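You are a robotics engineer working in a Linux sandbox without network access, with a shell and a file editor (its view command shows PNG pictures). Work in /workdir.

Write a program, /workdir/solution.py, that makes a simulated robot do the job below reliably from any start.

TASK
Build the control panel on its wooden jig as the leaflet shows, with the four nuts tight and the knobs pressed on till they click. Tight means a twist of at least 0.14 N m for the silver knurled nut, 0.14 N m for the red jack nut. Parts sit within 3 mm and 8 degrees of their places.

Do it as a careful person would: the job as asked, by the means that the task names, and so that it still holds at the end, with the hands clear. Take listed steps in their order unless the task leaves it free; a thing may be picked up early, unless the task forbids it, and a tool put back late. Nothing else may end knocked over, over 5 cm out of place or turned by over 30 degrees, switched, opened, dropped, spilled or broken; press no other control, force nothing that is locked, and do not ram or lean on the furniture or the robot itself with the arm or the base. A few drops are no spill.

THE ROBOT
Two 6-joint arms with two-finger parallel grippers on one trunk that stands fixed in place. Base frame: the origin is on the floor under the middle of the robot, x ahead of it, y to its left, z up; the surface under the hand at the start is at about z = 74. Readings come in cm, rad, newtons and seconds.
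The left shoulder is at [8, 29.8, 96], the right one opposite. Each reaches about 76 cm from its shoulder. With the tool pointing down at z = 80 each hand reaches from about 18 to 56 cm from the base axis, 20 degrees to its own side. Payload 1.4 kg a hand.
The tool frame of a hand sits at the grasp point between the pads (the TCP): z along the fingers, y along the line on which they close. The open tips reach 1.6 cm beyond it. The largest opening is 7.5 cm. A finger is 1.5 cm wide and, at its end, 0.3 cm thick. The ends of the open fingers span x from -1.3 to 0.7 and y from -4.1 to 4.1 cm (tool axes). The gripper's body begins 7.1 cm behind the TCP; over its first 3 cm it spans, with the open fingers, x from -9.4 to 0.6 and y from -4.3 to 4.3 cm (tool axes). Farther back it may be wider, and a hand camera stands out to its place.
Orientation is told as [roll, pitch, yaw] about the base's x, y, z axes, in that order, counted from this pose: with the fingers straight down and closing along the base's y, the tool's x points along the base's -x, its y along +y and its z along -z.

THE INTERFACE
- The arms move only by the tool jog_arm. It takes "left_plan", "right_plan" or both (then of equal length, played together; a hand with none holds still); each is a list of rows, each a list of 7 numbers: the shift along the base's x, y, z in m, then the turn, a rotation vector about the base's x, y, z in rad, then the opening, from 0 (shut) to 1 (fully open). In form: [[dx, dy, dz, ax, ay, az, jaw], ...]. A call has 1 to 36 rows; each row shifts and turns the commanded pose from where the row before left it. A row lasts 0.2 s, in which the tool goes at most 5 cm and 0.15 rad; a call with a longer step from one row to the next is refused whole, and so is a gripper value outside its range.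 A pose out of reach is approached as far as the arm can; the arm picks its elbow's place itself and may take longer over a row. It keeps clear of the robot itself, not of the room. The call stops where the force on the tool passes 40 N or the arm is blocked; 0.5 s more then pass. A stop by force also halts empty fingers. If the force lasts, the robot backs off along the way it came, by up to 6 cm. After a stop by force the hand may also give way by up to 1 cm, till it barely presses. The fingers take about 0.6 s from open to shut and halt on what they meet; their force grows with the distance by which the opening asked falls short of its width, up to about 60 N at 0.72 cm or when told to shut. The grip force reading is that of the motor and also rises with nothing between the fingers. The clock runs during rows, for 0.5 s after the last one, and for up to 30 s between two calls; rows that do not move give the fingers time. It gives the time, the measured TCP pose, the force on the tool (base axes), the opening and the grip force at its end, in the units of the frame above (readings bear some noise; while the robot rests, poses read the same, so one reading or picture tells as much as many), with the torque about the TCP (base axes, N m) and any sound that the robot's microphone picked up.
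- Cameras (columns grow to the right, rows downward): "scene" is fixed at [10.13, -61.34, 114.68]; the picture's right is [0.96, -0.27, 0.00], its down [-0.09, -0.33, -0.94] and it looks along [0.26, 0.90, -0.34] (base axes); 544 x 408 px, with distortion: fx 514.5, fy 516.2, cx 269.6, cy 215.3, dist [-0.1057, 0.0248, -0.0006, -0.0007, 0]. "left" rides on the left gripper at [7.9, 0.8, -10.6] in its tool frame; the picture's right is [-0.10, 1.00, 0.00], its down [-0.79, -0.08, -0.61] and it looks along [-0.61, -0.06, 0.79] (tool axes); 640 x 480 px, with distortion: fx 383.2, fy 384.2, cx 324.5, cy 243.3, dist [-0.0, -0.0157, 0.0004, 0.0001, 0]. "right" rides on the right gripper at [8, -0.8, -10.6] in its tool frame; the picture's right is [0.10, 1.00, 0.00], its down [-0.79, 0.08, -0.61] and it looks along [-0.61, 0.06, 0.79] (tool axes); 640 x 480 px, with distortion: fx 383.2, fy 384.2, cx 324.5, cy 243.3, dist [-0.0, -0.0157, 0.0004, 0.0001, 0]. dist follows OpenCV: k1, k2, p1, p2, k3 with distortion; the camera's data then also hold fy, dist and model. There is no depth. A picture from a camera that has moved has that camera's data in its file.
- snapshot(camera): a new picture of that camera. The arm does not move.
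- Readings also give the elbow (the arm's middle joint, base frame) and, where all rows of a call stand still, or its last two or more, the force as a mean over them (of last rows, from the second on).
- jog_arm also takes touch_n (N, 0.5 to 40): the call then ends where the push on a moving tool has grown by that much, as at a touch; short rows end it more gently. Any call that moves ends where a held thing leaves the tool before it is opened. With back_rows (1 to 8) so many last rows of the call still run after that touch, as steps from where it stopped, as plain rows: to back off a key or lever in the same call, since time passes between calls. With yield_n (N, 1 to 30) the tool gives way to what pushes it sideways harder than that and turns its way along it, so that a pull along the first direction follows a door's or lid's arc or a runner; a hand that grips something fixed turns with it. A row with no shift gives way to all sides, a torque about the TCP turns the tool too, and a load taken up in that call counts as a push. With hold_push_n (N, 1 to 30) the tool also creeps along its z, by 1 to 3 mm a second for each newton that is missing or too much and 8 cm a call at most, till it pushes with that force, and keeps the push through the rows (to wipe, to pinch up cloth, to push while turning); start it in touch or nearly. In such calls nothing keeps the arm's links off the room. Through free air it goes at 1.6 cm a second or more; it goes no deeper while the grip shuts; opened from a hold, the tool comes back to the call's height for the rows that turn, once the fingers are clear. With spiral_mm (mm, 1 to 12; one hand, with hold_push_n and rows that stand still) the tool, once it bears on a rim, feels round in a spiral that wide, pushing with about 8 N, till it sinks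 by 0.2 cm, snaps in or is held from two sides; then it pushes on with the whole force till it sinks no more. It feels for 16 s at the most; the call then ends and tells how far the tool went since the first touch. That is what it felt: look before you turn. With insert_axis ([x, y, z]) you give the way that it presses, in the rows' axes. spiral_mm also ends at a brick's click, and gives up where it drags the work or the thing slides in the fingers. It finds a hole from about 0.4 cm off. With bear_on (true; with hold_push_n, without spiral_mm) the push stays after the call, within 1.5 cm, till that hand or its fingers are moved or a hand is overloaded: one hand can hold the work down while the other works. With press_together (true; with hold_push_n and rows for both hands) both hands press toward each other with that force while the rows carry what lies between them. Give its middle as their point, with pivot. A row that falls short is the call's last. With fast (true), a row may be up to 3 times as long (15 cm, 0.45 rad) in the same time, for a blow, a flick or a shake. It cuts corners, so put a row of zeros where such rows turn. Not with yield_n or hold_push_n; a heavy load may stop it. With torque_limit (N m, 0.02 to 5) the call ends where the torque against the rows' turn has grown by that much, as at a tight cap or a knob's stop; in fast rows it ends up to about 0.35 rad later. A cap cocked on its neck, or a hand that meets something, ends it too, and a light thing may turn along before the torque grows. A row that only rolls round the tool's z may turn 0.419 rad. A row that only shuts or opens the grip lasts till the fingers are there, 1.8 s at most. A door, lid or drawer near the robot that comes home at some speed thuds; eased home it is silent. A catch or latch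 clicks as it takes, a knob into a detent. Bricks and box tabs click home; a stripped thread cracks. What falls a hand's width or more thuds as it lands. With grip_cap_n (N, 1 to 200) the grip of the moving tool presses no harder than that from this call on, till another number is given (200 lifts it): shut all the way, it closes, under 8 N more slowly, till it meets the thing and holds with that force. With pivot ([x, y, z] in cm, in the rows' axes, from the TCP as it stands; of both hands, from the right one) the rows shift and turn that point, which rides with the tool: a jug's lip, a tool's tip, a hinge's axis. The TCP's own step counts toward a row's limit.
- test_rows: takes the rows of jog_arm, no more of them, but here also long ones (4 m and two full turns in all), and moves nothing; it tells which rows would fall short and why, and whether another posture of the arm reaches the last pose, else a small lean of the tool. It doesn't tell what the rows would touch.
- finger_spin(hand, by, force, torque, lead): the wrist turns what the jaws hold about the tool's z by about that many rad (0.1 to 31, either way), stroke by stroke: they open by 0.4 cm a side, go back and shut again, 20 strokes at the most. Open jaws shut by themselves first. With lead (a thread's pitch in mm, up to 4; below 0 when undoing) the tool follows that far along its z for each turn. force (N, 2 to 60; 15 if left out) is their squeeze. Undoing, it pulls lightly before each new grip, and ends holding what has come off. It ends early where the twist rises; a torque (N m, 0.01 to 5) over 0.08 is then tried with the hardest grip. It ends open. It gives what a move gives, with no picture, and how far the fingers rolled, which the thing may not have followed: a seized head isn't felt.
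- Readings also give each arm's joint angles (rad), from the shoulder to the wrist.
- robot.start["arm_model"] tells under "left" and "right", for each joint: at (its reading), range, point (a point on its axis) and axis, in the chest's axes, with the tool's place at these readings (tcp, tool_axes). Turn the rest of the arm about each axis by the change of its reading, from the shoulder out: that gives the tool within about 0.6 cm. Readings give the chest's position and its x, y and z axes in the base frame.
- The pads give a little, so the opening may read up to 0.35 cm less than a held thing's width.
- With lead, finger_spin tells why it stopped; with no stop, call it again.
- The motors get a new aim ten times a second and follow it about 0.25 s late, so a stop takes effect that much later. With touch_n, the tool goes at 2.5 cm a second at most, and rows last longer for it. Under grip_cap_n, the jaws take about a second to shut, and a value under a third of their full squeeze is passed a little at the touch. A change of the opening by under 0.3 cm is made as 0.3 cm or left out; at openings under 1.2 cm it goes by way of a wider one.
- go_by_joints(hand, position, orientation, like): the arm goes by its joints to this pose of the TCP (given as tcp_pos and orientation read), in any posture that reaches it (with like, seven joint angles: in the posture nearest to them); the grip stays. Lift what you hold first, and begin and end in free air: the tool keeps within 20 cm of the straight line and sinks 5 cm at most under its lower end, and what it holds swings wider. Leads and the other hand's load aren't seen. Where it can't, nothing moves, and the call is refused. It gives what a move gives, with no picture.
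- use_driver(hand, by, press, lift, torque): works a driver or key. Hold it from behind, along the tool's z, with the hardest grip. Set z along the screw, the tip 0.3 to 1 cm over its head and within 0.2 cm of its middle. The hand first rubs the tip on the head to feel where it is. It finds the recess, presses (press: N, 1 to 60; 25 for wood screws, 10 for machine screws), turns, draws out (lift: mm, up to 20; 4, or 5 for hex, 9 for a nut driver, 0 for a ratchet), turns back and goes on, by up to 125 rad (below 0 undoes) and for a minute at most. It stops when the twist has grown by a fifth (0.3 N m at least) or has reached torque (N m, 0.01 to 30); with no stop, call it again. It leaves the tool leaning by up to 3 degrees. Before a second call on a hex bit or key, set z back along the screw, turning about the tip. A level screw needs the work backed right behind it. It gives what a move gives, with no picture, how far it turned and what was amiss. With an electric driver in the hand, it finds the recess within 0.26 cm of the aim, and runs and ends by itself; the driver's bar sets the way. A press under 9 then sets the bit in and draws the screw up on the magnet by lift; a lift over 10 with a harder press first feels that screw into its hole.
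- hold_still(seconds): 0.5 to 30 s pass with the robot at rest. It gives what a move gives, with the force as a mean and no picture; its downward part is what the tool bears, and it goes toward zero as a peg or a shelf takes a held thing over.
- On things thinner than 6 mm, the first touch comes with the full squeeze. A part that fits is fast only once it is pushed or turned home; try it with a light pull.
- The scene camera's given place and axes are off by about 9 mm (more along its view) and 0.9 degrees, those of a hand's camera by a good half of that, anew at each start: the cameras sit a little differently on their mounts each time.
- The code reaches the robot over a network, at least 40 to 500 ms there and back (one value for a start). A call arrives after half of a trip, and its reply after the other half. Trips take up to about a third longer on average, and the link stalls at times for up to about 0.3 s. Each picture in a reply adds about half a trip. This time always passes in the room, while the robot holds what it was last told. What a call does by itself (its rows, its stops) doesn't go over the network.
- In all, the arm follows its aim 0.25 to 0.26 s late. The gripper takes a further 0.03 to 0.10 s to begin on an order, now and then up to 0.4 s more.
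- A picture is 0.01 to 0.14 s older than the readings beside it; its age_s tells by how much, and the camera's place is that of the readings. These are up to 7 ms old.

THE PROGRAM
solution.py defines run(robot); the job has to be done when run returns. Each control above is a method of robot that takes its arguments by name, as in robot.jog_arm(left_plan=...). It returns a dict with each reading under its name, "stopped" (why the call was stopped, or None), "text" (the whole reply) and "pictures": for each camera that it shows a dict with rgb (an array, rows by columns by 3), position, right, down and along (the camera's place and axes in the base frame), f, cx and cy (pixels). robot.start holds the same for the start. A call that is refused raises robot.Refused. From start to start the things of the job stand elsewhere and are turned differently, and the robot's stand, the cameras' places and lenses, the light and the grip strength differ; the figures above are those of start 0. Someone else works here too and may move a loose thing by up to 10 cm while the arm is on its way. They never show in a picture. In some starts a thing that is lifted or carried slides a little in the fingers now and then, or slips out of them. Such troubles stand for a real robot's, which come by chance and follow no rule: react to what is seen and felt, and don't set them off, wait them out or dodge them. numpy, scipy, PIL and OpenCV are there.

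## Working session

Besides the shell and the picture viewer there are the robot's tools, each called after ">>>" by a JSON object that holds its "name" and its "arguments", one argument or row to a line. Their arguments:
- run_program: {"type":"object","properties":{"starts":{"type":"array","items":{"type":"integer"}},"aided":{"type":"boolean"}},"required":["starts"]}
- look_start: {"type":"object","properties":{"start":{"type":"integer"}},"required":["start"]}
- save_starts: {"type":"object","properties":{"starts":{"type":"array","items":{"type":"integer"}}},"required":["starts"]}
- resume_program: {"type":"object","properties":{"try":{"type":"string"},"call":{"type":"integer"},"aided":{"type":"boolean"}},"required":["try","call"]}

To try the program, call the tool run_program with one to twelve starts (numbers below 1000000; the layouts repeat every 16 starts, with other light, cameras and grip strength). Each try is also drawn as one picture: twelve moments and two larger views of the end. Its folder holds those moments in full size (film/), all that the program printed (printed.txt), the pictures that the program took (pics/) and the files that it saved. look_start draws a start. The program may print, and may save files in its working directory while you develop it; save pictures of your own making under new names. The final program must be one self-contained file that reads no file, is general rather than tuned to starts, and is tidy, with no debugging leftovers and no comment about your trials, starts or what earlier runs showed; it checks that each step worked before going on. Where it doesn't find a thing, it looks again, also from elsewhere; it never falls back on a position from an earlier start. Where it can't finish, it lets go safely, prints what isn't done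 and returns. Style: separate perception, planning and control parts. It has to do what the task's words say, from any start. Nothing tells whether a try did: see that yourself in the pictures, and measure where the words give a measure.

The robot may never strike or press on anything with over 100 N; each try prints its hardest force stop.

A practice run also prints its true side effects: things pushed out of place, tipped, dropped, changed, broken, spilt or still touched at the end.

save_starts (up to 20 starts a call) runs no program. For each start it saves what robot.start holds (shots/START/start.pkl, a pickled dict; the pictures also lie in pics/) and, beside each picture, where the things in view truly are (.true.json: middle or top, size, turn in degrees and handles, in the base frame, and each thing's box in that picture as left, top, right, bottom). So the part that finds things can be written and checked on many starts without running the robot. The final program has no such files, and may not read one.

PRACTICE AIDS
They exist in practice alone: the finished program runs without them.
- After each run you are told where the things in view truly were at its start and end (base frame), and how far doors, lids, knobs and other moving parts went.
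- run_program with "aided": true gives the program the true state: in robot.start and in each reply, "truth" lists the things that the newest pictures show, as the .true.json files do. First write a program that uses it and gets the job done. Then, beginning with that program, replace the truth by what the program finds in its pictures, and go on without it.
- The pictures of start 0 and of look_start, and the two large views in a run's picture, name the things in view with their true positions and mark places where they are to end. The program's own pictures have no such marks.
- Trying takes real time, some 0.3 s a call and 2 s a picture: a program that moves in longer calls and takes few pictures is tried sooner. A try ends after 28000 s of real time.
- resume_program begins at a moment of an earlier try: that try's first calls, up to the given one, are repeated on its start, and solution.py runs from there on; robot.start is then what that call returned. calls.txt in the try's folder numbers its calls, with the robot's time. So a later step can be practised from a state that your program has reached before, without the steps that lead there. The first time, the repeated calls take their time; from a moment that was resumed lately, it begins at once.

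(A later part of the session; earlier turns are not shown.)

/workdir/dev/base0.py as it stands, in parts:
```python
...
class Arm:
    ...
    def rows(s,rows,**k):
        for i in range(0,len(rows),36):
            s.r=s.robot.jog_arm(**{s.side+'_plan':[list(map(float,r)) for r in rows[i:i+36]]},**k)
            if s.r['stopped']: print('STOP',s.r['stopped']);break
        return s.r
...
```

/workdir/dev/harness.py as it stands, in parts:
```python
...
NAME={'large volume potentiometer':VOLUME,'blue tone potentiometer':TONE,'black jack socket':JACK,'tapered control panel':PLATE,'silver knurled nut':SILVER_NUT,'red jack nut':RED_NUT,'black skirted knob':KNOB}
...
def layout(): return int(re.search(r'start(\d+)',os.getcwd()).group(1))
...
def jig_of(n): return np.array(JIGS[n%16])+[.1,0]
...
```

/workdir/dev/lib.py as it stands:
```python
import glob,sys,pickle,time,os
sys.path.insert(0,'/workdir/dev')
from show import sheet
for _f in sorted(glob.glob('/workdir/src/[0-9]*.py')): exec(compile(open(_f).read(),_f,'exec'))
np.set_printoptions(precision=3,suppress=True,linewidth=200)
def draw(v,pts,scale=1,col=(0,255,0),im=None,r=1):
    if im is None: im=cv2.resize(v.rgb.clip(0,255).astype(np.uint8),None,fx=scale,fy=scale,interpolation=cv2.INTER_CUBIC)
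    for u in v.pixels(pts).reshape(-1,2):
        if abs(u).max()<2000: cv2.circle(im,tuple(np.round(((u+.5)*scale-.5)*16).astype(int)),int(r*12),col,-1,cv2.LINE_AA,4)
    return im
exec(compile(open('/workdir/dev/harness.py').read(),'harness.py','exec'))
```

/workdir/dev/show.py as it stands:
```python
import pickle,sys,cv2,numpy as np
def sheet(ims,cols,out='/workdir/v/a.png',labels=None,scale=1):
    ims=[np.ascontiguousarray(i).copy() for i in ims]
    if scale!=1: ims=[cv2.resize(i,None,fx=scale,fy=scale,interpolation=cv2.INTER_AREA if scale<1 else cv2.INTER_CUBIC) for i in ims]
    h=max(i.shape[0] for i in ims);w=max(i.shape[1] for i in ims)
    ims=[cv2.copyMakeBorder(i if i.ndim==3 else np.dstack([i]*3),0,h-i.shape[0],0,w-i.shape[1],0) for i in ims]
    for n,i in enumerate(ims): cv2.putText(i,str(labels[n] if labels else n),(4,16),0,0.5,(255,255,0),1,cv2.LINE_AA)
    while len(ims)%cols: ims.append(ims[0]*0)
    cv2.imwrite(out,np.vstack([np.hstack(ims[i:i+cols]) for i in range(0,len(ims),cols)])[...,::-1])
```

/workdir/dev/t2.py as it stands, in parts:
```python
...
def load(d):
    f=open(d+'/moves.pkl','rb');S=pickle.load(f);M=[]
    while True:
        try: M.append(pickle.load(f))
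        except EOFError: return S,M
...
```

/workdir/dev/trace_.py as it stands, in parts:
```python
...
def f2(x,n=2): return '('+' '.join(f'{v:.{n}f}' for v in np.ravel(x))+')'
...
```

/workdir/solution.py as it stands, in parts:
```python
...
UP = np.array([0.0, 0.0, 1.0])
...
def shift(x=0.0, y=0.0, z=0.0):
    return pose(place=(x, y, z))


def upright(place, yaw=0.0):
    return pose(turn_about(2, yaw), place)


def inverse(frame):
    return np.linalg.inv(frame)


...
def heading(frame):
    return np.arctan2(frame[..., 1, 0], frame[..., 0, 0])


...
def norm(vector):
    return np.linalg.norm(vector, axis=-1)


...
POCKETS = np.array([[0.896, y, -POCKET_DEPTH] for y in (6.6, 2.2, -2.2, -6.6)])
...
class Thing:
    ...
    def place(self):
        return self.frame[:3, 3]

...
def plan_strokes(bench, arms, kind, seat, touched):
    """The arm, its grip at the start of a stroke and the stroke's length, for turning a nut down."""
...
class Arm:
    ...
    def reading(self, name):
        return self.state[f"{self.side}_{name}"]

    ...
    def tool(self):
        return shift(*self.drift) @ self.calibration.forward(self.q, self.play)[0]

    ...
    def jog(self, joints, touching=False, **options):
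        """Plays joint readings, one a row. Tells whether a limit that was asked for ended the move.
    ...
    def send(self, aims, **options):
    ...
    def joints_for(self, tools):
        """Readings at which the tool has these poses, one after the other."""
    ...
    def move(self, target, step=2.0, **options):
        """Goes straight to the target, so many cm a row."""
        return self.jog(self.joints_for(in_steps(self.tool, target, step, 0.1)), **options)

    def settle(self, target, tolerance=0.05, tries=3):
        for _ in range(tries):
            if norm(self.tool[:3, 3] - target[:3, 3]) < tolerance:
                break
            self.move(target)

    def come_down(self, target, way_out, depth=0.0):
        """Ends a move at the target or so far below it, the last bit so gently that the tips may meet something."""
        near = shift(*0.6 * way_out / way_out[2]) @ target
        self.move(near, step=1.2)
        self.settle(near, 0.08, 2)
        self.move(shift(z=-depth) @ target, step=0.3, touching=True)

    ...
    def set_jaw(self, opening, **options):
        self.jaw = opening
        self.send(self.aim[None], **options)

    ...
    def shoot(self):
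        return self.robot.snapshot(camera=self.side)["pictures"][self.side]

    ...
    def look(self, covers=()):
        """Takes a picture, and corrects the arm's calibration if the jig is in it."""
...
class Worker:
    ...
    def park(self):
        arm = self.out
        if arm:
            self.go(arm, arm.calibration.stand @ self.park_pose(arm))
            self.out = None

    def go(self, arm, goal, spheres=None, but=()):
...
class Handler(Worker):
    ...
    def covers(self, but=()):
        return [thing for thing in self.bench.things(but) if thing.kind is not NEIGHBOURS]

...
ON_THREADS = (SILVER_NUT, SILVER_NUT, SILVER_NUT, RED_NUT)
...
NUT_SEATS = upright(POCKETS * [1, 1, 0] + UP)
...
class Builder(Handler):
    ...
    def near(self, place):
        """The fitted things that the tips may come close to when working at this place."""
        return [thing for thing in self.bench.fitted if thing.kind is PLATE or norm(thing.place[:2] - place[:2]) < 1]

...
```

```bash
cd /workdir && cat src/90_job.py && cat src/70_arm.py
```

```text
# ======================================================================================
# Control: the job
# ======================================================================================

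IN_POCKETS = (VOLUME, VOLUME, TONE, JACK)
ON_THREADS = (SILVER_NUT, SILVER_NUT, SILVER_NUT, RED_NUT)
PLATE_SEAT = upright((POCKETS[0, 0], 0, 1.0))
NUT_SEATS = upright(POCKETS * [1, 1, 0] + UP)
NUT_STARTS = {SILVER_NUT: 0.6, RED_NUT: 0.45}  # above the seat, where the thread takes
KNOB_SEATS = upright(POCKETS[:3] * [1, 1, 0] + 1.95 * UP)
INTO_POCKET = ((0.15, 0.04), (0.22, 0.08), (0.15, 0.3), (0.32, 0.04), (0.25, 0.3))
OVER_SHAFTS = ((0.15, 0.01), (0.25, 0.02), (0.35, 0.03), (0.45, 0.02))
OVER_BUSHES = ((0.1, 0.01), (0.16, 0.02), (0.22, 0.01), (0.3, 0.03))
OVER_SHAFT = ((0.18, 0.04), (0.28, 0.04), (0.38, 0.04), (0.48, 0.04))
TWIST, THREAD_PITCH = 0.26, 0.1
FIRM_PUSH = 28
ATTEMPTS = 9


class Builder(Handler):
    """The leaflet's steps."""

    def near(self, place):
        """The fitted things that the tips may come close to when working at this place."""
        return [thing for thing in self.bench.fitted if thing.kind is PLATE or norm(thing.place[:2] - place[:2]) < 1]

    def hover(self, frame):
        """Holds the load at this pose, measured anew."""
        self.out.move(shift(z=0.3) @ frame @ inverse(self.held), step=1.0)
        self.look_at_load()
        self.out.move(frame @ inverse(self.held))
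        self.out.settle(frame @ inverse(self.held), 0.04, 3)

    def feel_round(self, frame, radius, rock):
        """Rubs the load round this pose, twice, rocking it about its axis."""
        part = np.arange(1, 19) / 18
        sway = radius * np.sqrt(np.abs(np.sin(np.pi * part)))
        way = frame @ upright(np.c_[sway * np.cos(4 * np.pi * part), sway * np.sin(4 * np.pi * part), 0 * part],
                              rock * np.sin((6 if rock < 0.1 else 2) * np.pi * part))
        self.out.jog(self.out.joints_for(way @ inverse(self.held)), touching=True)

    def work_in(self, goal, rim, searches):
        """Lowers the load past a rim so high above the goal. Each search is a radius and a rocking angle."""
        def sinks():
            self.move_load(shift(z=rim - 0.7) @ goal, 0.25)
            return self.height_over(goal) < rim - 0.38

        for radius, rock in searches:
            self.hover(shift(z=rim + 0.22) @ goal)
            if sinks():
                return
            self.move_load(shift(z=rim - 0.2) @ goal)
            self.feel_round(shift(z=rim - 0.2) @ goal, radius, rock)
            if sinks():
                return
        raise Mishap(f"the {self.load.kind.name} doesn't go in")

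    def see_at(self, kind, seat, views, heights):
        """The poses in which these views show a thing of this kind at or above the seat."""
        covers = [thing for thing in self.covers() if thing.kind is not kind or norm(thing.place - seat[:3, 3]) > 1.5]
        fits = (measure_seated(kind, seat, view, covers, heights) for view in views)
        return (fit.frame for fit in fits if fit.share() > SURE)

    def left_at(self, kind, seat, heights):
        """The thing that an earlier attempt has left at or above this seat, if there is one."""
        frames = list(self.see_at(kind, seat, self.views_around(seat[:3, 3]), heights)) if self.bench.whim else []
        if len(frames) < 2:
            return None
        self.bench.loose, self.bench.unseen = [Thing(kind, mean_pose(frames))], []
        return self.bench.loose[0]

    def accept(self, thing, seat, tolerance=0.2):
        """Counts the thing as fitted once it is seen to be at its seat."""
        frames, views = [], chain([self.out.look(self.covers())], self.views_around(seat[:3, 3], (17, 19, 21)))
        for frame in self.see_at(thing.kind, seat, views, (0, 0.3)):
            frames.append(frame)
            if is_at(mean_pose(frames), seat, tolerance):
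                self.bench.loose.remove(thing)
                self.bench.fitted.append(thing)
                thing.frame = seat
                return
        raise Mishap(f"the {thing.kind.name} isn't at its place")

    def seat_part(self, kind, k):
        seat = upright(POCKETS[k])
        part = self.left_at(kind, seat, (0, 0.3, 0.6))
        if not part or not is_at(part.frame, seat):
            self.fetch(kind, seat, [self.bench.jig])
            self.carry_to(shift(z=2.4) @ seat)
            self.work_in(seat, POCKET_DEPTH, INTO_POCKET)
            part = self.release(seat)
        self.accept(part, seat)

    def mend_pockets(self):
        """Seats anew the parts that a mishap has moved in their pockets."""
        views = list(self.views_around(PLATE_SEAT[:3, 3], (23, 23, 23)))
        for part in list(self.bench.fitted):
            frames = list(self.see_at(part.kind, part.frame, views, (0, 0.3, 0.6)))
            if len(frames) >= 2 and not is_at(mean_pose(frames), part.frame, 0.25):
                self.bench.fitted.remove(part)
        for k, kind in enumerate(IN_POCKETS):
            if not self.near(POCKETS[k]):
                self.seat_part(kind, k)

    def lay_plate(self):
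        if self.bench.whim:
            self.mend_pockets()
        plate = self.left_at(PLATE, PLATE_SEAT, (0, 0.3, 0.6))
        if not plate or not is_at(plate.frame, PLATE_SEAT):
            self.fetch(PLATE, PLATE_SEAT, [self.bench.jig])
            self.carry_to(shift(z=3.6) @ PLATE_SEAT)
            self.work_in(PLATE_SEAT, 2.2, OVER_SHAFTS)
            self.work_in(PLATE_SEAT, 0.62, OVER_BUSHES)
            plate = self.release(PLATE_SEAT)
        self.accept(plate, PLATE_SEAT)

    def stroke(self, grip, start, length, sink=0.0, step=0.13, **options):
        """Turns the hand clockwise about a nut's axis. Gives how far it got and whether the twist stopped it."""
        arm, part = self.out, np.linspace(0, 1, int(abs(length) / step) + 2)[1:]
        way = start @ upright(np.outer(-sink * part, UP), -length * part) @ grip
        stopped = arm.jog(arm.joints_for(way), touching=True, **options)
        turned = -heading(inverse(start) @ arm.tool @ inverse(grip))
        return length / 2 + wrap(turned - length / 2), stopped

    def start_nut(self, kind, k):
        """Sets a nut on its thread and gives it a first turn."""
        start = shift(z=NUT_STARTS[kind]) @ NUT_SEATS[k]
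        goal = self.fetch(kind, start, self.near(POCKETS[k]))
        self.carry_to(shift(z=2.6) @ goal)
        if kind is SILVER_NUT:
            self.work_in(goal, SHAFT_TOP - goal[2, 3], OVER_SHAFT)
        self.hover(shift(z=0.35) @ goal)
        try:
            self.move_load(shift(z=-0.2) @ goal, 0.2)
            self.stroke(inverse(self.held), shift(z=-0.2) @ goal, 1.3, torque_limit=TWIST)
        finally:
            nut = self.release(start)
        return nut

    def tighten(self, nut, k):
        """Turns a nut down, stroke by stroke, till the twist stops two strokes in a row early. Tells whether it did."""
        seat = NUT_SEATS[k]
        plan = plan_strokes(self.bench, self.arms, nut.kind, seat, self.near(POCKETS[k]) + [nut])
        if not plan:
            raise Mishap("the nut can't be reached")
        arm, grip, length = plan
        arm.jaw = self.wide = nut.kind.width + 1.0
        self.go(arm, shift(z=2.5) @ seat @ grip)
        arm.look(self.covers())
        start, allowed = shift(z=0.1) @ seat, 2 * np.pi * (NUT_STARTS[nut.kind] / THREAD_PITCH + 4)
        arm.come_down(start @ grip, UP)
        early_stops, stopped = 0, False
        while early_stops < 2 and allowed > 0:
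            if not arm.grip(nut.kind.width, 45):
                raise Mishap("the nut isn't on its thread")
            turned, stopped = self.stroke(grip, start, min(length, 1.2) if stopped else length, sink=0.1,
                                          step=0.06 if stopped else 0.13, torque_limit=TWIST)
            early_stops = early_stops + 1 if stopped and turned < 0.6 else 0
            allowed -= max(turned, 0.5)
            arm.set_jaw(self.wide)
            self.stroke(grip, start @ upright((0, 0, 0), -turned), -turned)
            arm.settle(start @ grip, 0.1, 2)
        arm.move(shift(z=2.5) @ start @ grip, step=1.0)
        return early_stops >= 2

    def fit_nut(self, kind, k):
        """A nut that only spins is upside down; as a stray, it gets turned over before the next one is fetched."""
        nut = self.left_at(kind, NUT_SEATS[k], (0, 0.3, 0.6)) or self.start_nut(kind, k)
        if not self.tighten(nut, k):
            nut.frame = turned_over(kind, NUT_SEATS[k])
            nut = self.start_nut(kind, k)
            if not self.tighten(nut, k):
                raise Mishap("the nut doesn't get tight")
        self.accept(nut, NUT_SEATS[k])

    def push_home(self, goal):
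        """Pushes the knob in the hand down till it clicks or the push is firm, and lets go of it."""
        arm = self.out
        try:
            for depth in np.arange(0.3, 2.6, 0.25):
                if arm.clicked or arm.force[2] > FIRM_PUSH:
                    break
                self.move_load(shift(z=-depth) @ goal)
            self.move_load(goal)
        finally:
            knob = self.release(goal)
        return knob

    def press_again(self, knob, k):
        """Gives a firm push to a knob that is on its shaft already."""
        touched = self.near(POCKETS[k])
        plan = plan_transfer(self.bench, self.arms, knob, knob.frame, part_grips(KNOB), knob.frame, touched)
        if not plan or not self.take_hold(knob, plan):
            raise Mishap("the knob on the shaft can't be gripped")
        self.out.clicked = False
        return self.push_home(KNOB_SEATS[k])

    def press_knob(self, k):
        knob = self.left_at(KNOB, KNOB_SEATS[k], (0, 0.35, 0.7, 1.05))
        if knob:
            knob = self.press_again(knob, k)
        else:
            goal = self.fetch(KNOB, KNOB_SEATS[k], self.near(POCKETS[k]))
            self.carry_to(shift(z=2.4) @ goal)
            self.out.clicked = False
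            self.work_in(goal, SHAFT_TOP - goal[2, 3], OVER_SHAFT)
            knob = self.push_home(goal)
            if not self.out.clicked:
                raise Mishap("the knob didn't click")
        self.accept(knob, KNOB_SEATS[k], 0.3)

    def steps(self):
        yield "finding the jig", self.get_ready
        for k, kind in enumerate(IN_POCKETS):
            yield f"{kind.name} in pocket {k + 1}", partial(self.seat_part, kind, k)
        yield "plate", self.lay_plate
        for k, kind in enumerate(ON_THREADS):
            yield f"{kind.name} at hole {k + 1}", partial(self.fit_nut, kind, k)
        for k in range(3):
            yield f"knob on shaft {k + 1}", partial(self.press_knob, k)

    def persist(self, step):
        """Does a step, anew and a little differently after a mishap or a broken-down fit. Tells whether it was done."""
        for attempt in range(ATTEMPTS):
            self.bench.whim = 0.25 * attempt
            try:
                if attempt:
                    self.recover()
                step()
                return True
            except (Mishap, ValueError) as mishap:
                print(f"Mishap: {mishap}")
                if isinstance(mishap, Dropped):
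                    self.load, self.last_touch = None, self.out.tool[:3, 3]
        return False

    def withdraw(self):
        self.recover()
        self.park()


def run(robot):
    builder = Builder(robot)
    undone = list(builder.steps())
    while undone and builder.persist(undone[0][1]):
        undone.pop(0)
    builder.persist(builder.withdraw if undone else builder.park)
    print("Not done: " + ", ".join(name for name, _ in undone) if undone else "The control panel is built.")
# ======================================================================================
# Control: one arm
# ======================================================================================

MOST_LAG = 0.03
BUMP = 20  # newtons; in free air the joints' friction stays below that


class Mishap(Exception):
    """Something went otherwise than planned; the step may be tried again."""


class Dropped(Mishap):
    """The thing in the hand has slipped out."""


class OutOfReach(Mishap):
    """The arm has stopped short of its goal by itself."""


class Arm:
    """Moves one hand to true poses over the jig and takes its pictures."""

    def __init__(self, robot, side, state):
        self.robot, self.side, self.state = robot, side, state
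        self.linkage = Linkage(side, state["chest position"])
        self.calibration = Calibration(self.linkage)
        self.jaw = FULL_OPENING
        self.play = np.zeros(3)
        self.drift = np.zeros(3)
        self.aim, self.lag = self.told, np.zeros(6)
        self.clicked = False

    def reading(self, name):
        return self.state[f"{self.side}_{name}"]

    @property
    def told(self):
        """The tool's pose as the robot tells it."""
        axes = Rotation.from_euler("xyz", self.reading("orientation")).as_matrix() @ np.diag([-1.0, 1, -1])
        return pose(axes, self.reading("tcp_pos"))

    @property
    def q(self):
        return self.linkage.backward(self.told)

    @property
    def tool(self):
        return shift(*self.drift) @ self.calibration.forward(self.q, self.play)[0]

    @property
    def opening(self):
        return self.reading("opening")

    @property
    def force(self):
        return np.array(self.reading("contact_force"))

    def jog(self, joints, touching=False, **options):
        """Plays joint readings, one a row. Tells whether a limit that was asked for ended the move.

        The soft arm rests a little off its aim; that lag is allowed for.
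        """
        before = self.q
        aims = self.linkage.forward(np.clip(np.atleast_2d(joints) + self.lag, JOINT_LOW + 0.003, JOINT_HIGH - 0.003))[0]
        aims = np.concatenate([in_steps(a, b, 4.5, 0.145) for a, b in zip([self.aim, *aims], aims)])
        stopped = False
        for first in range(0, len(aims), 36):
            stopped = stopped or self.send(aims[first:first + 36], **options)
        if not stopped and not touching:
            if norm(self.force) > BUMP:
                raise Mishap(f"the {self.side} hand has met something")
            self.learn_lag(np.abs(self.q - before).max())
        return stopped

    def learn_lag(self, moved):
        """At rest in free air. A gap too wide for a lag means that the robot's aim is another one than thought."""
        wanted, (low, high) = self.linkage.backward(self.aim), self.calibration.limits
        gap = untwist(inverse(self.told) @ self.aim)
        if ((wanted < low + 0.01) | (wanted > high - 0.01)).any():
            return
        if norm(gap[:3]) > 0.6 or norm(gap[3:]) > 0.03:
            self.aim, self.lag = self.told, np.zeros(6)
        else:
            self.lag += np.clip(moved / 0.3, 0.4, 0.8) * (np.clip(wanted - self.q, -MOST_LAG, MOST_LAG) - self.lag)

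    def send(self, aims, **options):
        before, poses = self.q, np.concatenate([self.aim[None], aims])
        swings = Rotation.from_matrix(poses[1:, :3, :3] @ np.swapaxes(poses[:-1, :3, :3], 1, 2)).as_rotvec()
        rows = np.c_[np.diff(poses[:, :3, 3], axis=0) / 100, swings, np.full(len(aims), self.jaw / FULL_OPENING)]
        rows[np.abs(rows) < 1e-9] = 0
        try:
            reply = self.robot.jog_arm(**{f"{self.side}_plan": rows.tolist()}, **options)
        except self.robot.Refused as refusal:
            raise Mishap(f"the robot refused a move: {refusal}") from refusal
        self.state.clear()
        self.state.update(reply)
        self.play = np.clip(self.play + (self.q - before)[Calibration.LOOSE_JOINTS] / 0.002, -1, 1)
        self.clicked |= any(line.startswith("heard") and ("snap" in line or "click" in line)
                            for line in reply["text"].splitlines())
        stopped, fell_short = reply["stopped"], "out of reach" in reply["text"]
        self.aim, self.lag = (self.told, np.zeros(6)) if stopped or fell_short else (aims[-1], self.lag)
        if stopped and "asked" not in stopped:
            raise (Dropped if "left the tool" in stopped else Mishap)(stopped)
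        if fell_short and not is_at(self.aim, aims[-1], 1.0):
            raise OutOfReach(f"the {self.side} arm can't get where it should")
        return bool(stopped)

    def joints_for(self, tools):
        """Readings at which the tool has these poses, one after the other."""
        tools = shift(*-self.drift) @ tools
        way = np.diff(self.calibration.backward(tools, self.play), axis=0, prepend=self.q[None])
        play, plays = self.play, []
        for step in way[:, Calibration.LOOSE_JOINTS]:
            play = np.clip(play + step / 0.002, -1, 1)
            plays.append(play)
        return self.calibration.backward(tools, np.array(plays))

    def move(self, target, step=2.0, **options):
        """Goes straight to the target, so many cm a row."""
        return self.jog(self.joints_for(in_steps(self.tool, target, step, 0.1)), **options)

    def settle(self, target, tolerance=0.05, tries=3):
        for _ in range(tries):
            if norm(self.tool[:3, 3] - target[:3, 3]) < tolerance:
                break
            self.move(target)

    def come_down(self, target, way_out, depth=0.0):
        """Ends a move at the target or so far below it, the last bit so gently that the tips may meet something."""
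        near = shift(*0.6 * way_out / way_out[2]) @ target
        self.move(near, step=1.2)
        self.settle(near, 0.08, 2)
        self.move(shift(z=-depth) @ target, step=0.3, touching=True)

    def swing_to(self, joints):
        return self.jog(eased(self.linkage, self.q, joints))

    def set_jaw(self, opening, **options):
        self.jaw = opening
        self.send(self.aim[None], **options)

    def grip(self, width, force):
        """Shuts the fingers. Tells whether they hold something of this width; they may be slow to get there."""
        for _ in range(2):
            self.set_jaw(0, grip_cap_n=force)
            if abs(self.opening - width + 0.15) < 0.4:
                return True
        return False

    def shoot(self):
        return self.robot.snapshot(camera=self.side)["pictures"][self.side]

    def snapshot(self):
        view = View(self.shoot())
        view.tool = self.tool
        view.eye = view.tool @ self.calibration.mount
        view.mask_fingers(self.calibration.mount, self.opening)
        return view

    def look(self, covers=()):
        """Takes a picture, and corrects the arm's calibration if the jig is in it."""
        view, known = self.snapshot(), len(self.calibration.sightings)
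        covariance = track_jig(view, 1.0 if known < 6 else 0.3, covers, known < 6) if known else None
        if covariance is None and known < 6:
            covariance = find_jig(view)
        view.on_jig = covariance is not None
        if view.on_jig:
            self.calibration.learn(self.q, self.play, view.eye, covariance)
            self.drift = np.zeros(3)
            expected = self.tool
            gain = 0.05 ** 2 * inverse(0.05 ** 2 * np.eye(3) + covariance[:3, :3])
            self.drift = expected[:3, :3] @ gain @ (inverse(expected) @ view.tool)[:3, 3]
        return view
```

```bash
cd /workdir && cat dev/trace_.py && ls runs | tail -35 && ls runs/061_start598 | head -40 && grep STEP runs/061_start598/log.txt
```

```text
# development only: wraps the program with a log (log.txt), pictures of fits and checkpoints
from lib import *
import lib,functools,traceback
LOG=[None];R=[None];B=[None]
def log(*a):
    if LOG[0] is None: LOG[0]=open('log.txt','a',buffering=1)
    print(f'[{R[0].n}]',*a,file=LOG[0])
def f2(x,n=2): return '('+' '.join(f'{v:.{n}f}' for v in np.ravel(x))+')'
def six(T): d=untwist(T);return f2(d[:3])+f2(np.degrees(d[3:]),0)
class Spy2(Spy):
    def __getattr__(s,name):
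        if name.startswith('__'): raise AttributeError(name)
        f=getattr(s.r,name)
        def call(**k):
            x=f(**k);s.n+=1
            if x.get('truth') is not None: s.truth=x['truth']
            if name=='jog_arm':
                side='left' if 'left_plan' in k else 'right'
                pickle.dump((s.n,side,np.array(k[side+'_plan']),{a:b for a,b in k.items() if 'plan' not in a},{a:b for a,b in x.items() if a.startswith(side)},x.get('stopped'),'out of reach' in x['text']),open('moves.pkl','ab'))
            if x.get('stopped'): log('STOP',x['stopped'][:110])
            extra=[l for l in x.get('text','').split('\n') if l and not re.match(r'((left|right)_(tcp_pos|orientation|contact_force|wrist_torque|opening|finger_force|joint angles|elbow|mean force):|(left|right) joints allow|time|chest|truth|stopped|stops so far)',l)]
            if extra and name!='snapshot': log('TEXT',' | '.join(extra)[:200])
            return x
        return call
def true_near(kind,place):
    if not R[0].truth: return ''
    T=[t for t in truth_things(R[0].truth,jig_of(layout())) if t.kind is kind]
    if not T: return ''
    t=min(T,key=lambda t:norm(t.place-place));return t
def err(kind,frame):
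    t=true_near(kind,frame[:3,3])
    return '' if not t else 'err'+f2(frame[:3,3]-t.place,1)+(f'{deg(wrap(heading(frame)-heading(t.frame))):.0f}' if kind.has_tab or kind is PLATE else '')
def shot(tag,kind,view,fit):
    p=carry(fit.frame,part_edges(kind,fit.frame,view.eye[:3,3]).points);n=f'{R[0].n:04}{tag}'
    c=np.clip(view.pixels(fit.frame[None,:3,3]+[0,0,.7])[0],(110,90),(530,390)).astype(int)
    t=true_near(kind,fit.frame[:3,3]);pickle.dump(dict(view=pack(view),kind=kind,frame=fit.frame,true=t and t.frame,held=B[0].held,covers=B[0].covers()),open(n+'.pkl','wb'))
    if kind is PLATE: sv(n,view,p,scale=1)
    else: sv(n,view,p,crop=(c[0]-105,c[1]-80,c[0]+105,c[1]+80),scale=3)
def after(cls,name,fn):
    old=getattr(cls,name)
    def new(*a,**k):
        r=old(*a,**k);fn(r,*a,**k);return r
    setattr(cls,name,new)
def before(cls,name,fn):
    old=getattr(cls,name)
    def new(*a,**k):
        fn(*a,**k);return old(*a,**k)
    setattr(cls,name,new)
def st(a): return f'F{f2(a.force,0)} M{a.reading("wrist_torque")[2]:.2f} o{a.opening:.2f}'
def pl(p,th):
    T=th.frame@p.grip;return f"{p.arm.side} cost {p.cost:.1f} yaw {deg(np.arctan2(-T[0,1],T[1,1])):.0f} tilt {np.degrees(np.arcsin(-T[2,0])):.0f} out{f2(p.way_out,1)}"
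def install():
    after(lib,'measure_again',lambda f,th,v,c:(log(' again',f'{f.share():.2f}',f2(f.values[:3]),'jig',int(v.on_jig),err(th.kind,f.frame)),shot('a',th.kind,v,f)))
    after(lib,'measure_held',lambda f,k,h,v,c:(log(' held',f'{f.share():.2f}/{f.share(TAB_EDGE):.2f}',six(inverse(v.tool@h)@f.frame),'jig',int(v.on_jig),f2(B[0].out.drift),err(k,f.frame)),shot('h',k,v,f)))
    after(lib,'measure_seated',lambda f,k,s,v,c,h=0:(log(' seated',f'{f.share():.2f}',six(inverse(s)@f.frame),'jig',int(v.on_jig),err(k,f.frame)),shot('s',k,v,f)))
    before(Handler,'take_hold',lambda s,th,p:log('pick' if p.final else 'relay',th.kind.name,f2(th.place,1),pl(p,th)))
    after(Arm,'come_down',lambda r,a,T,*w:log(' down',f2((a.tool-T)[:3,3]),st(a)))
    after(Arm,'set_jaw',lambda r,a,o,**k:o==0 and (k.get('grip_cap_n')!=45 or not 1.5<a.opening<2.15) and log(' shut',st(a)))
    after(Handler,'move_load',lambda r,s,T,*a:log('  load',f'z{T[2,3]:.2f}',six(inverse(upright(T[:3,3]))@s.out.tool@s.held@upright((0,0,0),-heading(T))),st(s.out)))
    before(Builder,'feel_round',lambda s,T,r,k:log('  round',r,k))
    after(Builder,'stroke',lambda r,s,g,T,l,*a,**k:l>0 and log('  stroke',f'{r[0]:.2f}/{l:.2f}',st(s.out)))
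    after(lib,'plan_strokes',lambda r,*a:log('strokes',r and (r[0].side,deg(np.arcsin(-r[1][2,0])),round(r[2],1))))
    after(Handler,'survey',lambda r,s,w:log('survey',*[t.kind.name[:3]+f2(t.place[:2],0)+('!' if t.is_stray else '') for t in s.bench.loose],'missing',*[k.name[:3] for k in s.bench.missing()]))
    def true_stray(kind,place):
        T=[t for t in R[0].truth or [] if NAME.get(t['name']) is kind]
        if not T: return ''
        at=lambda t:np.array(t['centre'])-np.r_[jig_of(layout()),76.5]
        t=min(T,key=lambda t:norm(at(t)-place));return f"true{f2(at(t),1)}t{t['tilt']}"
    def stray(r,kind,place,views,covers,top=None):
        ev,p=r;log(' stray',kind.name[:3],f2(place,1),f'ev {ev:.1f}',p and f2(carry(p.frame,kind.middle),1)+f't{deg(lean(p.frame)):.0f}',true_stray(kind,place))
        near=clearest(views,place[None],covers,5)
        pickle.dump(dict(views=[pack(v) for v in near],kind=kind,place=place,covers=covers,true=true_stray(kind,place)),open(f'{R[0].n:04}x.pkl','wb'))
    after(lib,'measure_stray',stray)
    after(lib,'plan_put_down',lambda r,b,a,k,h,o,*w:log(' put down',r is not None and f2(r[:3,3],1)+f'lean {deg(lean(r)):.0f} tilt {deg(lean(r@inverse(h)@pose(np.diag([-1,1,-1])))):.0f}'))
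    before(Mishap,'__init__',lambda s,*a:log('MISHAP',*a))
    def check(s,step):
        log('STEP',len(s.bench.fitted),f'cpu {time.process_time():.0f}');pickle.dump(s,open(f'ck_{R[0].n}.pkl','wb'))
    before(Builder,'persist',check)
def start(robot,ck=None):
    R[0]=Spy2(robot);install();pickle.dump({a:b for a,b in robot.start.items() if a not in ('pictures','truth')},open('moves.pkl','wb'))
    if ck:
        b=pickle.load(open(ck,'rb'));R[0].n=int(re.search(r'ck_(\d+)',ck).group(1))
        for a in b.arms: a.robot=R[0];a.clicked=False
        b.bench.whim=0
    else: b=Builder(R[0])
    B[0]=b;return b
def main(robot,ck=None,upto=13):
    b=start(robot,ck);undone=list(b.steps())[len(b.bench.fitted)+1 if ck else 0:upto]
    try:
        while undone and b.persist(undone[0][1]): undone.pop(0)
        b.persist(b.withdraw if undone else b.park);print('FAILED '+undone[0][0] if undone else 'done',R[0].n)
    except Exception as e: print('CRASH',undone[0][0] if undone else '',repr(e));log(traceback.format_exc())
_install=install
def install():
    _install()
    before(Handler,'drag',lambda s,th,p:log('drag',th.kind.name,f2(th.place,1),'to',f2(p.goal[:3,3],1),pl(p,th),f'open {p.grips.opening:.1f}'))
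059_start575
059_start576
060_start560
061_start593
061_start594
061_start596
061_start597
061_start598
061_start601
061_start602
061_start603
061_start604
061_start605
061_start606
061_start607
062_start1000
062_start1001
062_start1002
062_start1003
062_start1004
062_start1005
062_start1006
062_start1007
062_start1008
062_start1009
062_start1010
062_start1011
063_start1012
063_start1013
063_start1014
063_start1015
063_start1028
063_start1029
063_start1030
063_start1031
0079a.pkl
0079a.png
0085h.pkl
0085h.png
0088h.pkl
0088h.png
0096s.pkl
0096s.png
0098a.pkl
0098a.png
0105h.pkl
0105h.png
0107h.pkl
0107h.png
0115a.pkl
0115a.png
0120h.pkl
0120h.png
0123h.pkl
0123h.png
0131s.pkl
0131s.png
0134a.pkl
0134a.png
0141h.pkl
0141h.png
0144h.pkl
0144h.png
0152s.pkl
0152s.png
0155a.pkl
0155a.png
0162h.pkl
0162h.png
0165h.pkl
0165h.png
0173a.pkl
0173a.png
0179h.pkl
0179h.png
[0] STEP 0 cpu 0
[52] STEP 0 cpu 3
[96] STEP 1 cpu 13
[131] STEP 2 cpu 18
[152] STEP 3 cpu 20
[190] STEP 4 cpu 26
[215] STEP 5 cpu 28
[314] STEP 6 cpu 31
[424] STEP 7 cpu 34
[526] STEP 8 cpu 36
[623] STEP 9 cpu 43
[652] STEP 10 cpu 44
[679] STEP 11 cpu 46
[703] STEP 12 cpu 47
```

```bash
cd /workdir && cat > dev/sol_twist.py <<'EOF'
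# development only: measures the twist at which each finished nut truly starts to turn further
import sys; sys.path.insert(0,'/workdir/dev')
import trace_ as T
from trace_ import *
def true_turn(arm,kind,place):
    arm.shoot()
    c=[t for t in T.R[0].truth if NAME.get(t['name']) is kind]
    at=lambda t:np.array(t['centre'])-np.r_[jig_of(layout()),76.5]
    c=[t for t in c if norm(at(t)[:2]-place[:2])<1]
    if not c: return None
    return {k:v for k,v in c[0].items() if k in('turn','turned','yaw','turn_deg')} or c[0]
def run(robot):
    b=T.start(robot,'/workdir/runs/061_start598/ck_623.pkl')
    for k,kind in enumerate(ON_THREADS):
        seat=NUT_SEATS[k]
        arm,grip,length=plan_strokes(b.bench,b.arms,kind,seat,b.near(POCKETS[k]))
        arm.jaw=b.wide=kind.width+1.0
        b.go(arm,shift(z=2.5)@seat@grip);arm.look(b.covers())
        start=shift(z=0.1)@seat
        arm.come_down(start@grip,UP)
        def turn_to(a): arm.jog(arm.joints_for((start@upright((0,0,0),-a)@grip)[None]),touching=True)
        def hand(): return np.degrees(-heading(inverse(start)@arm.tool@inverse(grip)))
        free=[]
        for a in np.arange(1,9)*0.03: turn_to(a);free.append(arm.reading('wrist_torque')[2])
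        print(kind.name,k,arm.side,'free',f2(free))
        turn_to(0.1);turn_to(0);arm.settle(start@grip,0.1,2)
        arm.grip(kind.width,45);rows=[]
        for a in np.arange(0,13)*0.025:
            turn_to(a);m=arm.reading('wrist_torque')[2];t=true_turn(arm,kind,POCKETS[k])
            rows.append(f'{hand():.1f}:{m:.2f}:{t and list(t.values())[0] if t is None or len(t)<3 else t}')
            if abs(m)>0.62: break
        print('  hand:M:nut',' '.join(rows))
        arm.set_jaw(b.wide);turn_to(0.1);turn_to(0)
        arm.move(shift(z=2.5)@start@grip,step=1.0)
    b.park()
EOF
cp dev/sol_twist.py solution.py; python - <<'EOF'
import json,glob
f=sorted(glob.glob('/workdir/shots/*/pics/*.true.json'))[0]
d=json.load(open(f));print(type(d)); print((d if isinstance(d,list) else d.get('things',d))[0])
EOF
sed -n 1,60p dev/lib.py | head -80
```

```text
<class 'dict'>
{'name': 'large volume potentiometer', 'centre': [27.7, 30.6, 75.8], 'size': [2.4, 3.5, 3.6], 'yaw': -83.0, 'tilt': 0, 'foot_top_z': [74.0, 77.6], 'box': [348, -7, 380, 20]}
import glob,sys,pickle,time,os
sys.path.insert(0,'/workdir/dev')
from show import sheet
for _f in sorted(glob.glob('/workdir/src/[0-9]*.py')): exec(compile(open(_f).read(),_f,'exec'))
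np.set_printoptions(precision=3,suppress=True,linewidth=200)
def draw(v,pts,scale=1,col=(0,255,0),im=None,r=1):
    if im is None: im=cv2.resize(v.rgb.clip(0,255).astype(np.uint8),None,fx=scale,fy=scale,interpolation=cv2.INTER_CUBIC)
    for u in v.pixels(pts).reshape(-1,2):
        if abs(u).max()<2000: cv2.circle(im,tuple(np.round(((u+.5)*scale-.5)*16).astype(int)),int(r*12),col,-1,cv2.LINE_AA,4)
    return im
exec(compile(open('/workdir/dev/harness.py').read(),'harness.py','exec'))
```

>>> {"name": "resume_program", "arguments": {
  "try": "061_start598",
  "call": 623,
  "aided": true
}}

```text
start 598: the program ran to its end; ended at 1702 s after 196 calls; force stops 0; side effects: none; picture: runs/064_start598/film.png
truly, at the start (base frame, cm): large volume potentiometer middle [59.1, 9.4, 75.8], turned 139.0 degrees; large volume potentiometer middle [35.9, 20.3, 75.8], turned -171.0 degrees; blue tone potentiometer middle [60.1, -4.4, 75.8], turned -53.0 degrees; black jack socket middle [48.4, 12.0, 75.0], turned 140.0 degrees; tapered control panel middle [37.0, 0.0, 75.1], turned -90.0 degrees; silver knurled nut middle [42.0, -9.6, 74.4], turned -102.0 degrees; silver knurled nut middle [33.1, -4.0, 74.4], turned 34.0 degrees; silver knurled nut middle [41.5, -21.7, 74.4], turned -137.0 degrees; red jack nut middle [53.5, 8.6, 74.4], turned -150.0 degrees; black skirted knob middle [54.3, -4.3, 74.9], turned -75.0 degrees; black skirted knob middle [40.8, -14.9, 74.9], turned 73.0 degrees; black skirted knob middle [56.4, -13.5, 74.9], turned -35.0 degrees; steel pole piece middle [42.0, -28.0, 75.8], turned -90.0 degrees; steel pole piece middle [46.0, -28.0, 75.8], turned -90.0 degrees; steel pole piece middle [42.0, -32.0, 75.8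], turned -90.0 degrees; steel pole piece middle [46.0, -32.0, 75.8], turned -90.0 degrees
truly, at the end (base frame, cm): large volume potentiometer middle [48.5, 2.1, 77.7], turned -92.0 degrees; large volume potentiometer middle [48.5, 6.5, 77.7], turned -91.0 degrees; blue tone potentiometer middle [48.4, -2.2, 77.7], turned -92.0 degrees; black jack socket middle [48.3, -6.6, 77.0], turned -94.0 degrees; tapered control panel middle [49.0, 0.0, 77.4], turned -90.0 degrees; silver knurled nut middle [49.0, 2.1, 77.9], turned -60.0 degrees; silver knurled nut middle [49.1, 6.5, 77.9], turned -31.0 degrees; silver knurled nut middle [49.0, -2.2, 77.9], turned -109.0 degrees; red jack nut middle [49.0, -6.7, 77.9], turned 144.0 degrees; black skirted knob middle [54.3, -4.3, 74.9], turned -75.0 degrees; black skirted knob middle [40.8, -14.9, 74.9], turned 73.0 degrees; black skirted knob middle [56.4, -13.5, 74.9], turned -35.0 degrees; green pickup base middle [36.3, -45.5, 76.2], turned -90.0 degrees; steel pole piece middle [42.0, -32.0, 75.8], turned -90.0 degrees; steel pole piece middle [42.0, -28.0, 75.8], turned -90.0 degrees; steel pole piece middle [46.0, -32.0, 75.8], turned -90.0 degrees
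silver nut 0 left free (-0.02 0.05 0.00 0.02 0.04 0.02 0.00 0.00)
  hand:M:nut 0.3:-0.01:-29.0 0.7:0.05:-30.0 1.6:0.22:-30.0 3.0:0.18:-30.0 4.5:0.18:-31.0 6.0:0.16:-31.0 7.7:0.09:-31.0 9.0:0.17:-31.0 10.6:0.08:-31.0 12.4:0.08:-31.0 13.9:0.07:-31.0 15.0:0.08:-31.0 16.4:0.07:-31.0
silver nut 1 left free (0.02 0.02 0.03 0.02 0.02 0.02 -0.02 0.00)
  hand:M:nut 0.0:0.01:-52.0 0.7:0.01:-52.0 2.2:0.11:-53.0 3.3:0.08:-53.0 4.2:0.11:-53.0 5.5:0.24:-53.0 6.7:0.21:-54.0 8.1:0.34:-55.0 9.4:0.37:-56.0 10.9:0.28:-57.0 12.3:0.29:-58.0 13.5:0.29:-59.0 14.8:0.34:-60.0
silver nut 2 right free (0.05 0.04 0.05 0.02 0.01 0.03 0.00 0.02)
  hand:M:nut 0.1:-0.01:-103.0 0.6:0.03:-103.0 2.2:0.03:-103.0 3.7:0.03:-103.0 5.1:0.09:-103.0 6.1:0.04:-103.0 7.1:0.14:-103.0 8.3:0.23:-104.0 9.7:0.17:-105.0 11.0:0.27:-106.0 12.3:0.36:-107.0 13.7:0.25:-108.0 14.9:0.25:-109.0
red nut 3 right free (-0.02 0.01 0.01 0.00 0.01 -0.01 0.00 0.02)
  hand:M:nut -0.2:-0.01:158.0 0.3:0.13:158.0 0.8:0.34:157.0 2.1:0.31:156.0 3.3:0.25:155.0 4.6:0.34:153.0 6.2:0.30:152.0 7.5:0.44:151.0 8.7:0.35:149.0 10.2:0.36:148.0 11.5:0.37:147.0 12.7:0.51:146.0 14.2:0.42:144.0
```

```bash
cd /workdir && cat > dev/sol_twist.py <<'EOF'
# development only: twist against true angle of each finished nut (backed off, then turned past its old angle)
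import sys; sys.path.insert(0,'/workdir/dev')
import trace_ as T
from trace_ import *
CK='/workdir/runs/061_start598/ck_623.pkl'
def true_turn(arm,kind,place):
    arm.shoot()
    at=lambda t:np.array(t['centre'])-np.r_[jig_of(layout()),76.5]
    c=[t for t in T.R[0].truth if NAME.get(t['name']) is kind and norm(at(t)[:2]-place[:2])<1]
    return c[0]['yaw'] if c else np.nan
def run(robot):
    b=T.start(robot,CK);out=[]
    for k,kind in enumerate(ON_THREADS):
        seat=NUT_SEATS[k]
        arm,grip,length=plan_strokes(b.bench,b.arms,kind,seat,b.near(POCKETS[k]))
        arm.jaw=b.wide=kind.width+1.0
        b.go(arm,shift(z=2.5)@seat@grip);arm.look(b.covers())
        start=shift(z=0.1)@seat
        arm.come_down(start@grip,UP)
        now=[0.0]
        def turn_to(a):
            s=np.linspace(now[0],a,int(abs(a-now[0])/0.06)+2)[1:];now[0]=a
            arm.jog(arm.joints_for(start@upright(np.zeros((len(s),3)),-s)@grip),touching=True)
        def torque():
            m=[arm.reading('wrist_torque')[2]]
            for _ in range(2): arm.send(arm.aim[None]);m.append(arm.reading('wrist_torque')[2])
            return np.mean(m)
        a0=true_turn(arm,kind,POCKETS[k]);free=[]
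        for a in np.arange(1,7)*0.13: turn_to(a);free.append(torque())
        arm.settle(start@upright((0,0,0),-now[0])@grip,0.1,2)
        arm.grip(kind.width,60);turn_to(0.1);rows=[]
        for a in 0.1+np.arange(1,26)*0.035:
            turn_to(a);m=torque();t=(a0-true_turn(arm,kind,POCKETS[k])+180)%360-180
            rows.append((t,m))
            if t>3 or m>0.55: break
        print(kind.name,k,arm.side,'left at',a0,f'free {np.mean(free):.2f}','|',' '.join(f'{t:.0f}:{m:.2f}' for t,m in rows))
        arm.set_jaw(b.wide);turn_to(0)
        arm.move(shift(z=2.5)@start@grip,step=1.0)
    b.park()
EOF
cp dev/sol_twist.py solution.py
```

```text
(no output)
```

>>> {"name": "resume_program", "arguments": {
  "try": "061_start598",
  "call": 623,
  "aided": true
}}

```text
start 598: the program ran to its end; ended at 2016 s after 474 calls; force stops 0; side effects: none; picture: runs/065_start598/film.png
truly, at the start (base frame, cm): large volume potentiometer middle [59.1, 9.4, 75.8], turned 139.0 degrees; large volume potentiometer middle [35.9, 20.3, 75.8], turned -171.0 degrees; blue tone potentiometer middle [60.1, -4.4, 75.8], turned -53.0 degrees; black jack socket middle [48.4, 12.0, 75.0], turned 140.0 degrees; tapered control panel middle [37.0, 0.0, 75.1], turned -90.0 degrees; silver knurled nut middle [42.0, -9.6, 74.4], turned -102.0 degrees; silver knurled nut middle [33.1, -4.0, 74.4], turned 34.0 degrees; silver knurled nut middle [41.5, -21.7, 74.4], turned -137.0 degrees; red jack nut middle [53.5, 8.6, 74.4], turned -150.0 degrees; black skirted knob middle [54.3, -4.3, 74.9], turned -75.0 degrees; black skirted knob middle [40.8, -14.9, 74.9], turned 73.0 degrees; black skirted knob middle [56.4, -13.5, 74.9], turned -35.0 degrees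; steel pole piece middle [42.0, -28.0, 75.8], turned -90.0 degrees; steel pole piece middle [46.0, -28.0, 75.8], turned -90.0 degrees; steel pole piece middle [42.0, -32.0, 75.8], turned -90.0 degrees; steel pole piece middle [46.0, -32.0, 75.8], turned -90.0 degrees
truly, at the end (base frame, cm): large volume potentiometer middle [48.5, 2.2, 77.7], turned -92.0 degrees; large volume potentiometer middle [48.5, 6.6, 77.7], turned -92.0 degrees; blue tone potentiometer middle [48.4, -2.2, 77.7], turned -92.0 degrees; black jack socket middle [48.3, -6.6, 77.0], turned -93.0 degrees; tapered control panel middle [49.0, 0.0, 77.4], turned -90.0 degrees; silver knurled nut middle [49.0, 2.1, 77.9], turned -57.0 degrees; silver knurled nut middle [49.1, 6.5, 77.9], turned -30.0 degrees; silver knurled nut middle [49.0, -2.2, 77.9], turned -108.0 degrees; red jack nut middle [48.9, -6.7, 78.0], turned 153.0 degrees; black skirted knob middle [54.3, -4.3, 74.9], turned -75.0 degrees; black skirted knob middle [40.8, -14.9, 74.9], turned 73.0 degrees; black skirted knob middle [56.4, -13.5, 74.9], turned -35.0 degrees; green pickup base middle [36.3, -45.5, 76.2], turned -90.0 degrees; steel pole piece middle [42.0, -32.0, 75.8], turned -90.0 degrees; steel pole piece middle [42.0, -28.0, 75.8], turned -90.0 degrees; steel pole piece middle [46.0, -32.0, 75.8], turned -90.0 degrees
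silver nut 0 left left at -29.0 free 0.01 | -37:0.03 -36:0.02 -34:0.03 -32:0.01 -30:0.04 -28:0.03 -27:0.04 -27:0.04 -26:0.01 -25:0.07 -23:0.09 -21:0.06 -20:0.07 -18:0.09 -16:0.08 -15:0.10 -13:0.12 -12:0.09 -10:0.14 -8:0.14 -6:0.17 -5:0.16 -3:0.18 -1:0.18 1:0.19
silver nut 1 left left at -53.0 free 0.01 | -33:-0.01 -32:0.03 -30:0.04 -28:0.05 -26:0.05 -24:0.05 -22:0.07 -20:0.07 -18:0.08 -16:0.05 -14:0.10 -12:0.13 -10:0.13 -8:0.14 -7:0.12 -5:0.12 -3:0.17 -1:0.16 0:0.18 2:0.22 4:0.24
silver nut 2 right left at -103.0 free 0.01 | -35:0.02 -33:0.02 -31:0.03 -29:0.02 -27:0.03 -25:0.06 -24:0.05 -21:0.06 -19:0.07 -18:0.08 -16:0.07 -14:0.11 -12:0.13 -10:0.12 -8:0.13 -7:0.13 -5:0.15 -3:0.18 -2:0.20 0:0.17 2:0.22 3:0.24 5:0.23
red nut 3 right left at 158.0 free 0.01 | -27:0.03 -25:0.08 -23:0.12 -21:0.10 -19:0.11 -17:0.11 -16:0.15 -13:0.14 -11:0.14 -10:0.17 -8:0.17 -6:0.21 -4:0.18 -2:0.24 0:0.21 1:0.25 3:0.27 5:0.31
```

```bash
cd /workdir && cp dev/sol_twist.py dev/sol_twist2.py && python - <<'EOF'
s=open('/workdir/dev/sol_twist2.py').read()
i=s.index("        a0=true_turn");j=s.index("        arm.move(shift(z=2.5)@start@grip")
s=s[:i]+'''        a0=true_turn(arm,kind,POCKETS[k]);heard=''
        for again in range(2):
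            arm.grip(kind.width,60);rows=[]
            for a in np.arange(1,11)*0.1:
                turn_to(a);heard+=' '.join(l for l in arm.state['text'].splitlines() if l.startswith('heard'))
                m=torque();t=(a0-true_turn(arm,kind,POCKETS[k])+180)%360-180
                rows.append((t,m))
                if heard: break
            print(kind.name,k,arm.side,f'grip {arm.reading("finger_force")}',heard,'|',' '.join(f'{t:.0f}:{m:.2f}' for t,m in rows))
            arm.set_jaw(b.wide);turn_to(0);arm.settle(start@grip,0.1,2)
            if heard: break
'''+s[j:]
open('/workdir/dev/sol_twist2.py','w').write(s)
EOF
cp dev/sol_twist2.py solution.py
for d in runs/061_start598 runs/061_start601 runs/061_start594; do echo $d; grep -E "stroke |strokes" $d/log.txt | awk '/strokes/{if(n)print l3" | "l2" | "l1; n=1; print $0; next}{l3=l2;l2=l1;l1=$3" "$7" "$8}END{print l3" | "l2" | "l1}'; done
```

```text
runs/061_start598
[239] strokes ('left', np.float64(5.0), np.float64(3.3))
0.48/3.32 M0.00 o1.64 | 0.38/1.20 M0.02 o1.61 | 1.30/1.30 M0.01 o1.64
[342] strokes ('left', np.float64(10.0), np.float64(3.3))
0.16/1.20 M0.02 o1.61 | 0.16/1.20 M0.00 o1.61 | 1.30/1.30 M0.02 o1.64
[451] strokes ('right', np.float64(10.0), np.float64(3.3))
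0.16/1.20 M0.00 o1.61 | 0.17/1.20 M0.04 o1.61 | 1.30/1.30 M0.02 o2.08
[563] strokes ('right', np.float64(10.0), np.float64(3.3))
1.14/3.32 M-0.03 o2.01 | 0.05/1.20 M-0.08 o2.05 | 0.03/1.20 M-0.02 o2.01
runs/061_start601
[211] strokes ('left', np.float64(0.0), np.float64(3.3))
0.27/1.20 M0.02 o1.61 | 0.28/1.20 M0.07 o1.61 | 1.30/1.30 M0.02 o1.65
[315] strokes ('right', np.float64(0.0), np.float64(3.3))
0.04/1.20 M0.00 o1.61 | 0.05/1.20 M0.02 o1.61 | 1.29/1.30 M0.01 o1.62
[418] strokes ('right', np.float64(0.0), np.float64(3.3))
0.10/1.20 M-0.08 o1.61 | 0.13/1.20 M0.00 o1.61 | 1.29/1.30 M0.05 o2.08
[518] strokes ('right', np.float64(0.0), np.float64(3.3))
1.18/3.32 M-0.01 o2.02 | 0.04/1.20 M-0.06 o2.05 | 0.04/1.20 M-0.04 o2.02
runs/061_start594
[247] strokes ('left', np.float64(0.0), np.float64(3.3))
0.21/1.20 M0.01 o1.63 | 0.23/1.20 M0.04 o1.63 | 1.29/1.30 M0.03 o1.63
[357] strokes ('left', np.float64(0.0), np.float64(3.3))
0.14/1.20 M0.01 o1.63 | 0.14/1.20 M0.01 o1.63 | 1.30/1.30 M0.04 o1.67
[464] strokes ('left', np.float64(5.0), np.float64(3.3))
0.04/1.20 M0.04 o1.63 | 0.05/1.20 M-0.04 o1.63 | 1.29/1.30 M0.02 o2.09
[574] strokes ('right', np.float64(5.0), np.float64(3.3))
1.36/3.32 M-0.09 o2.01 | 0.11/1.20 M-0.04 o2.01 | 0.13/1.20 M-0.04 o2.01
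```

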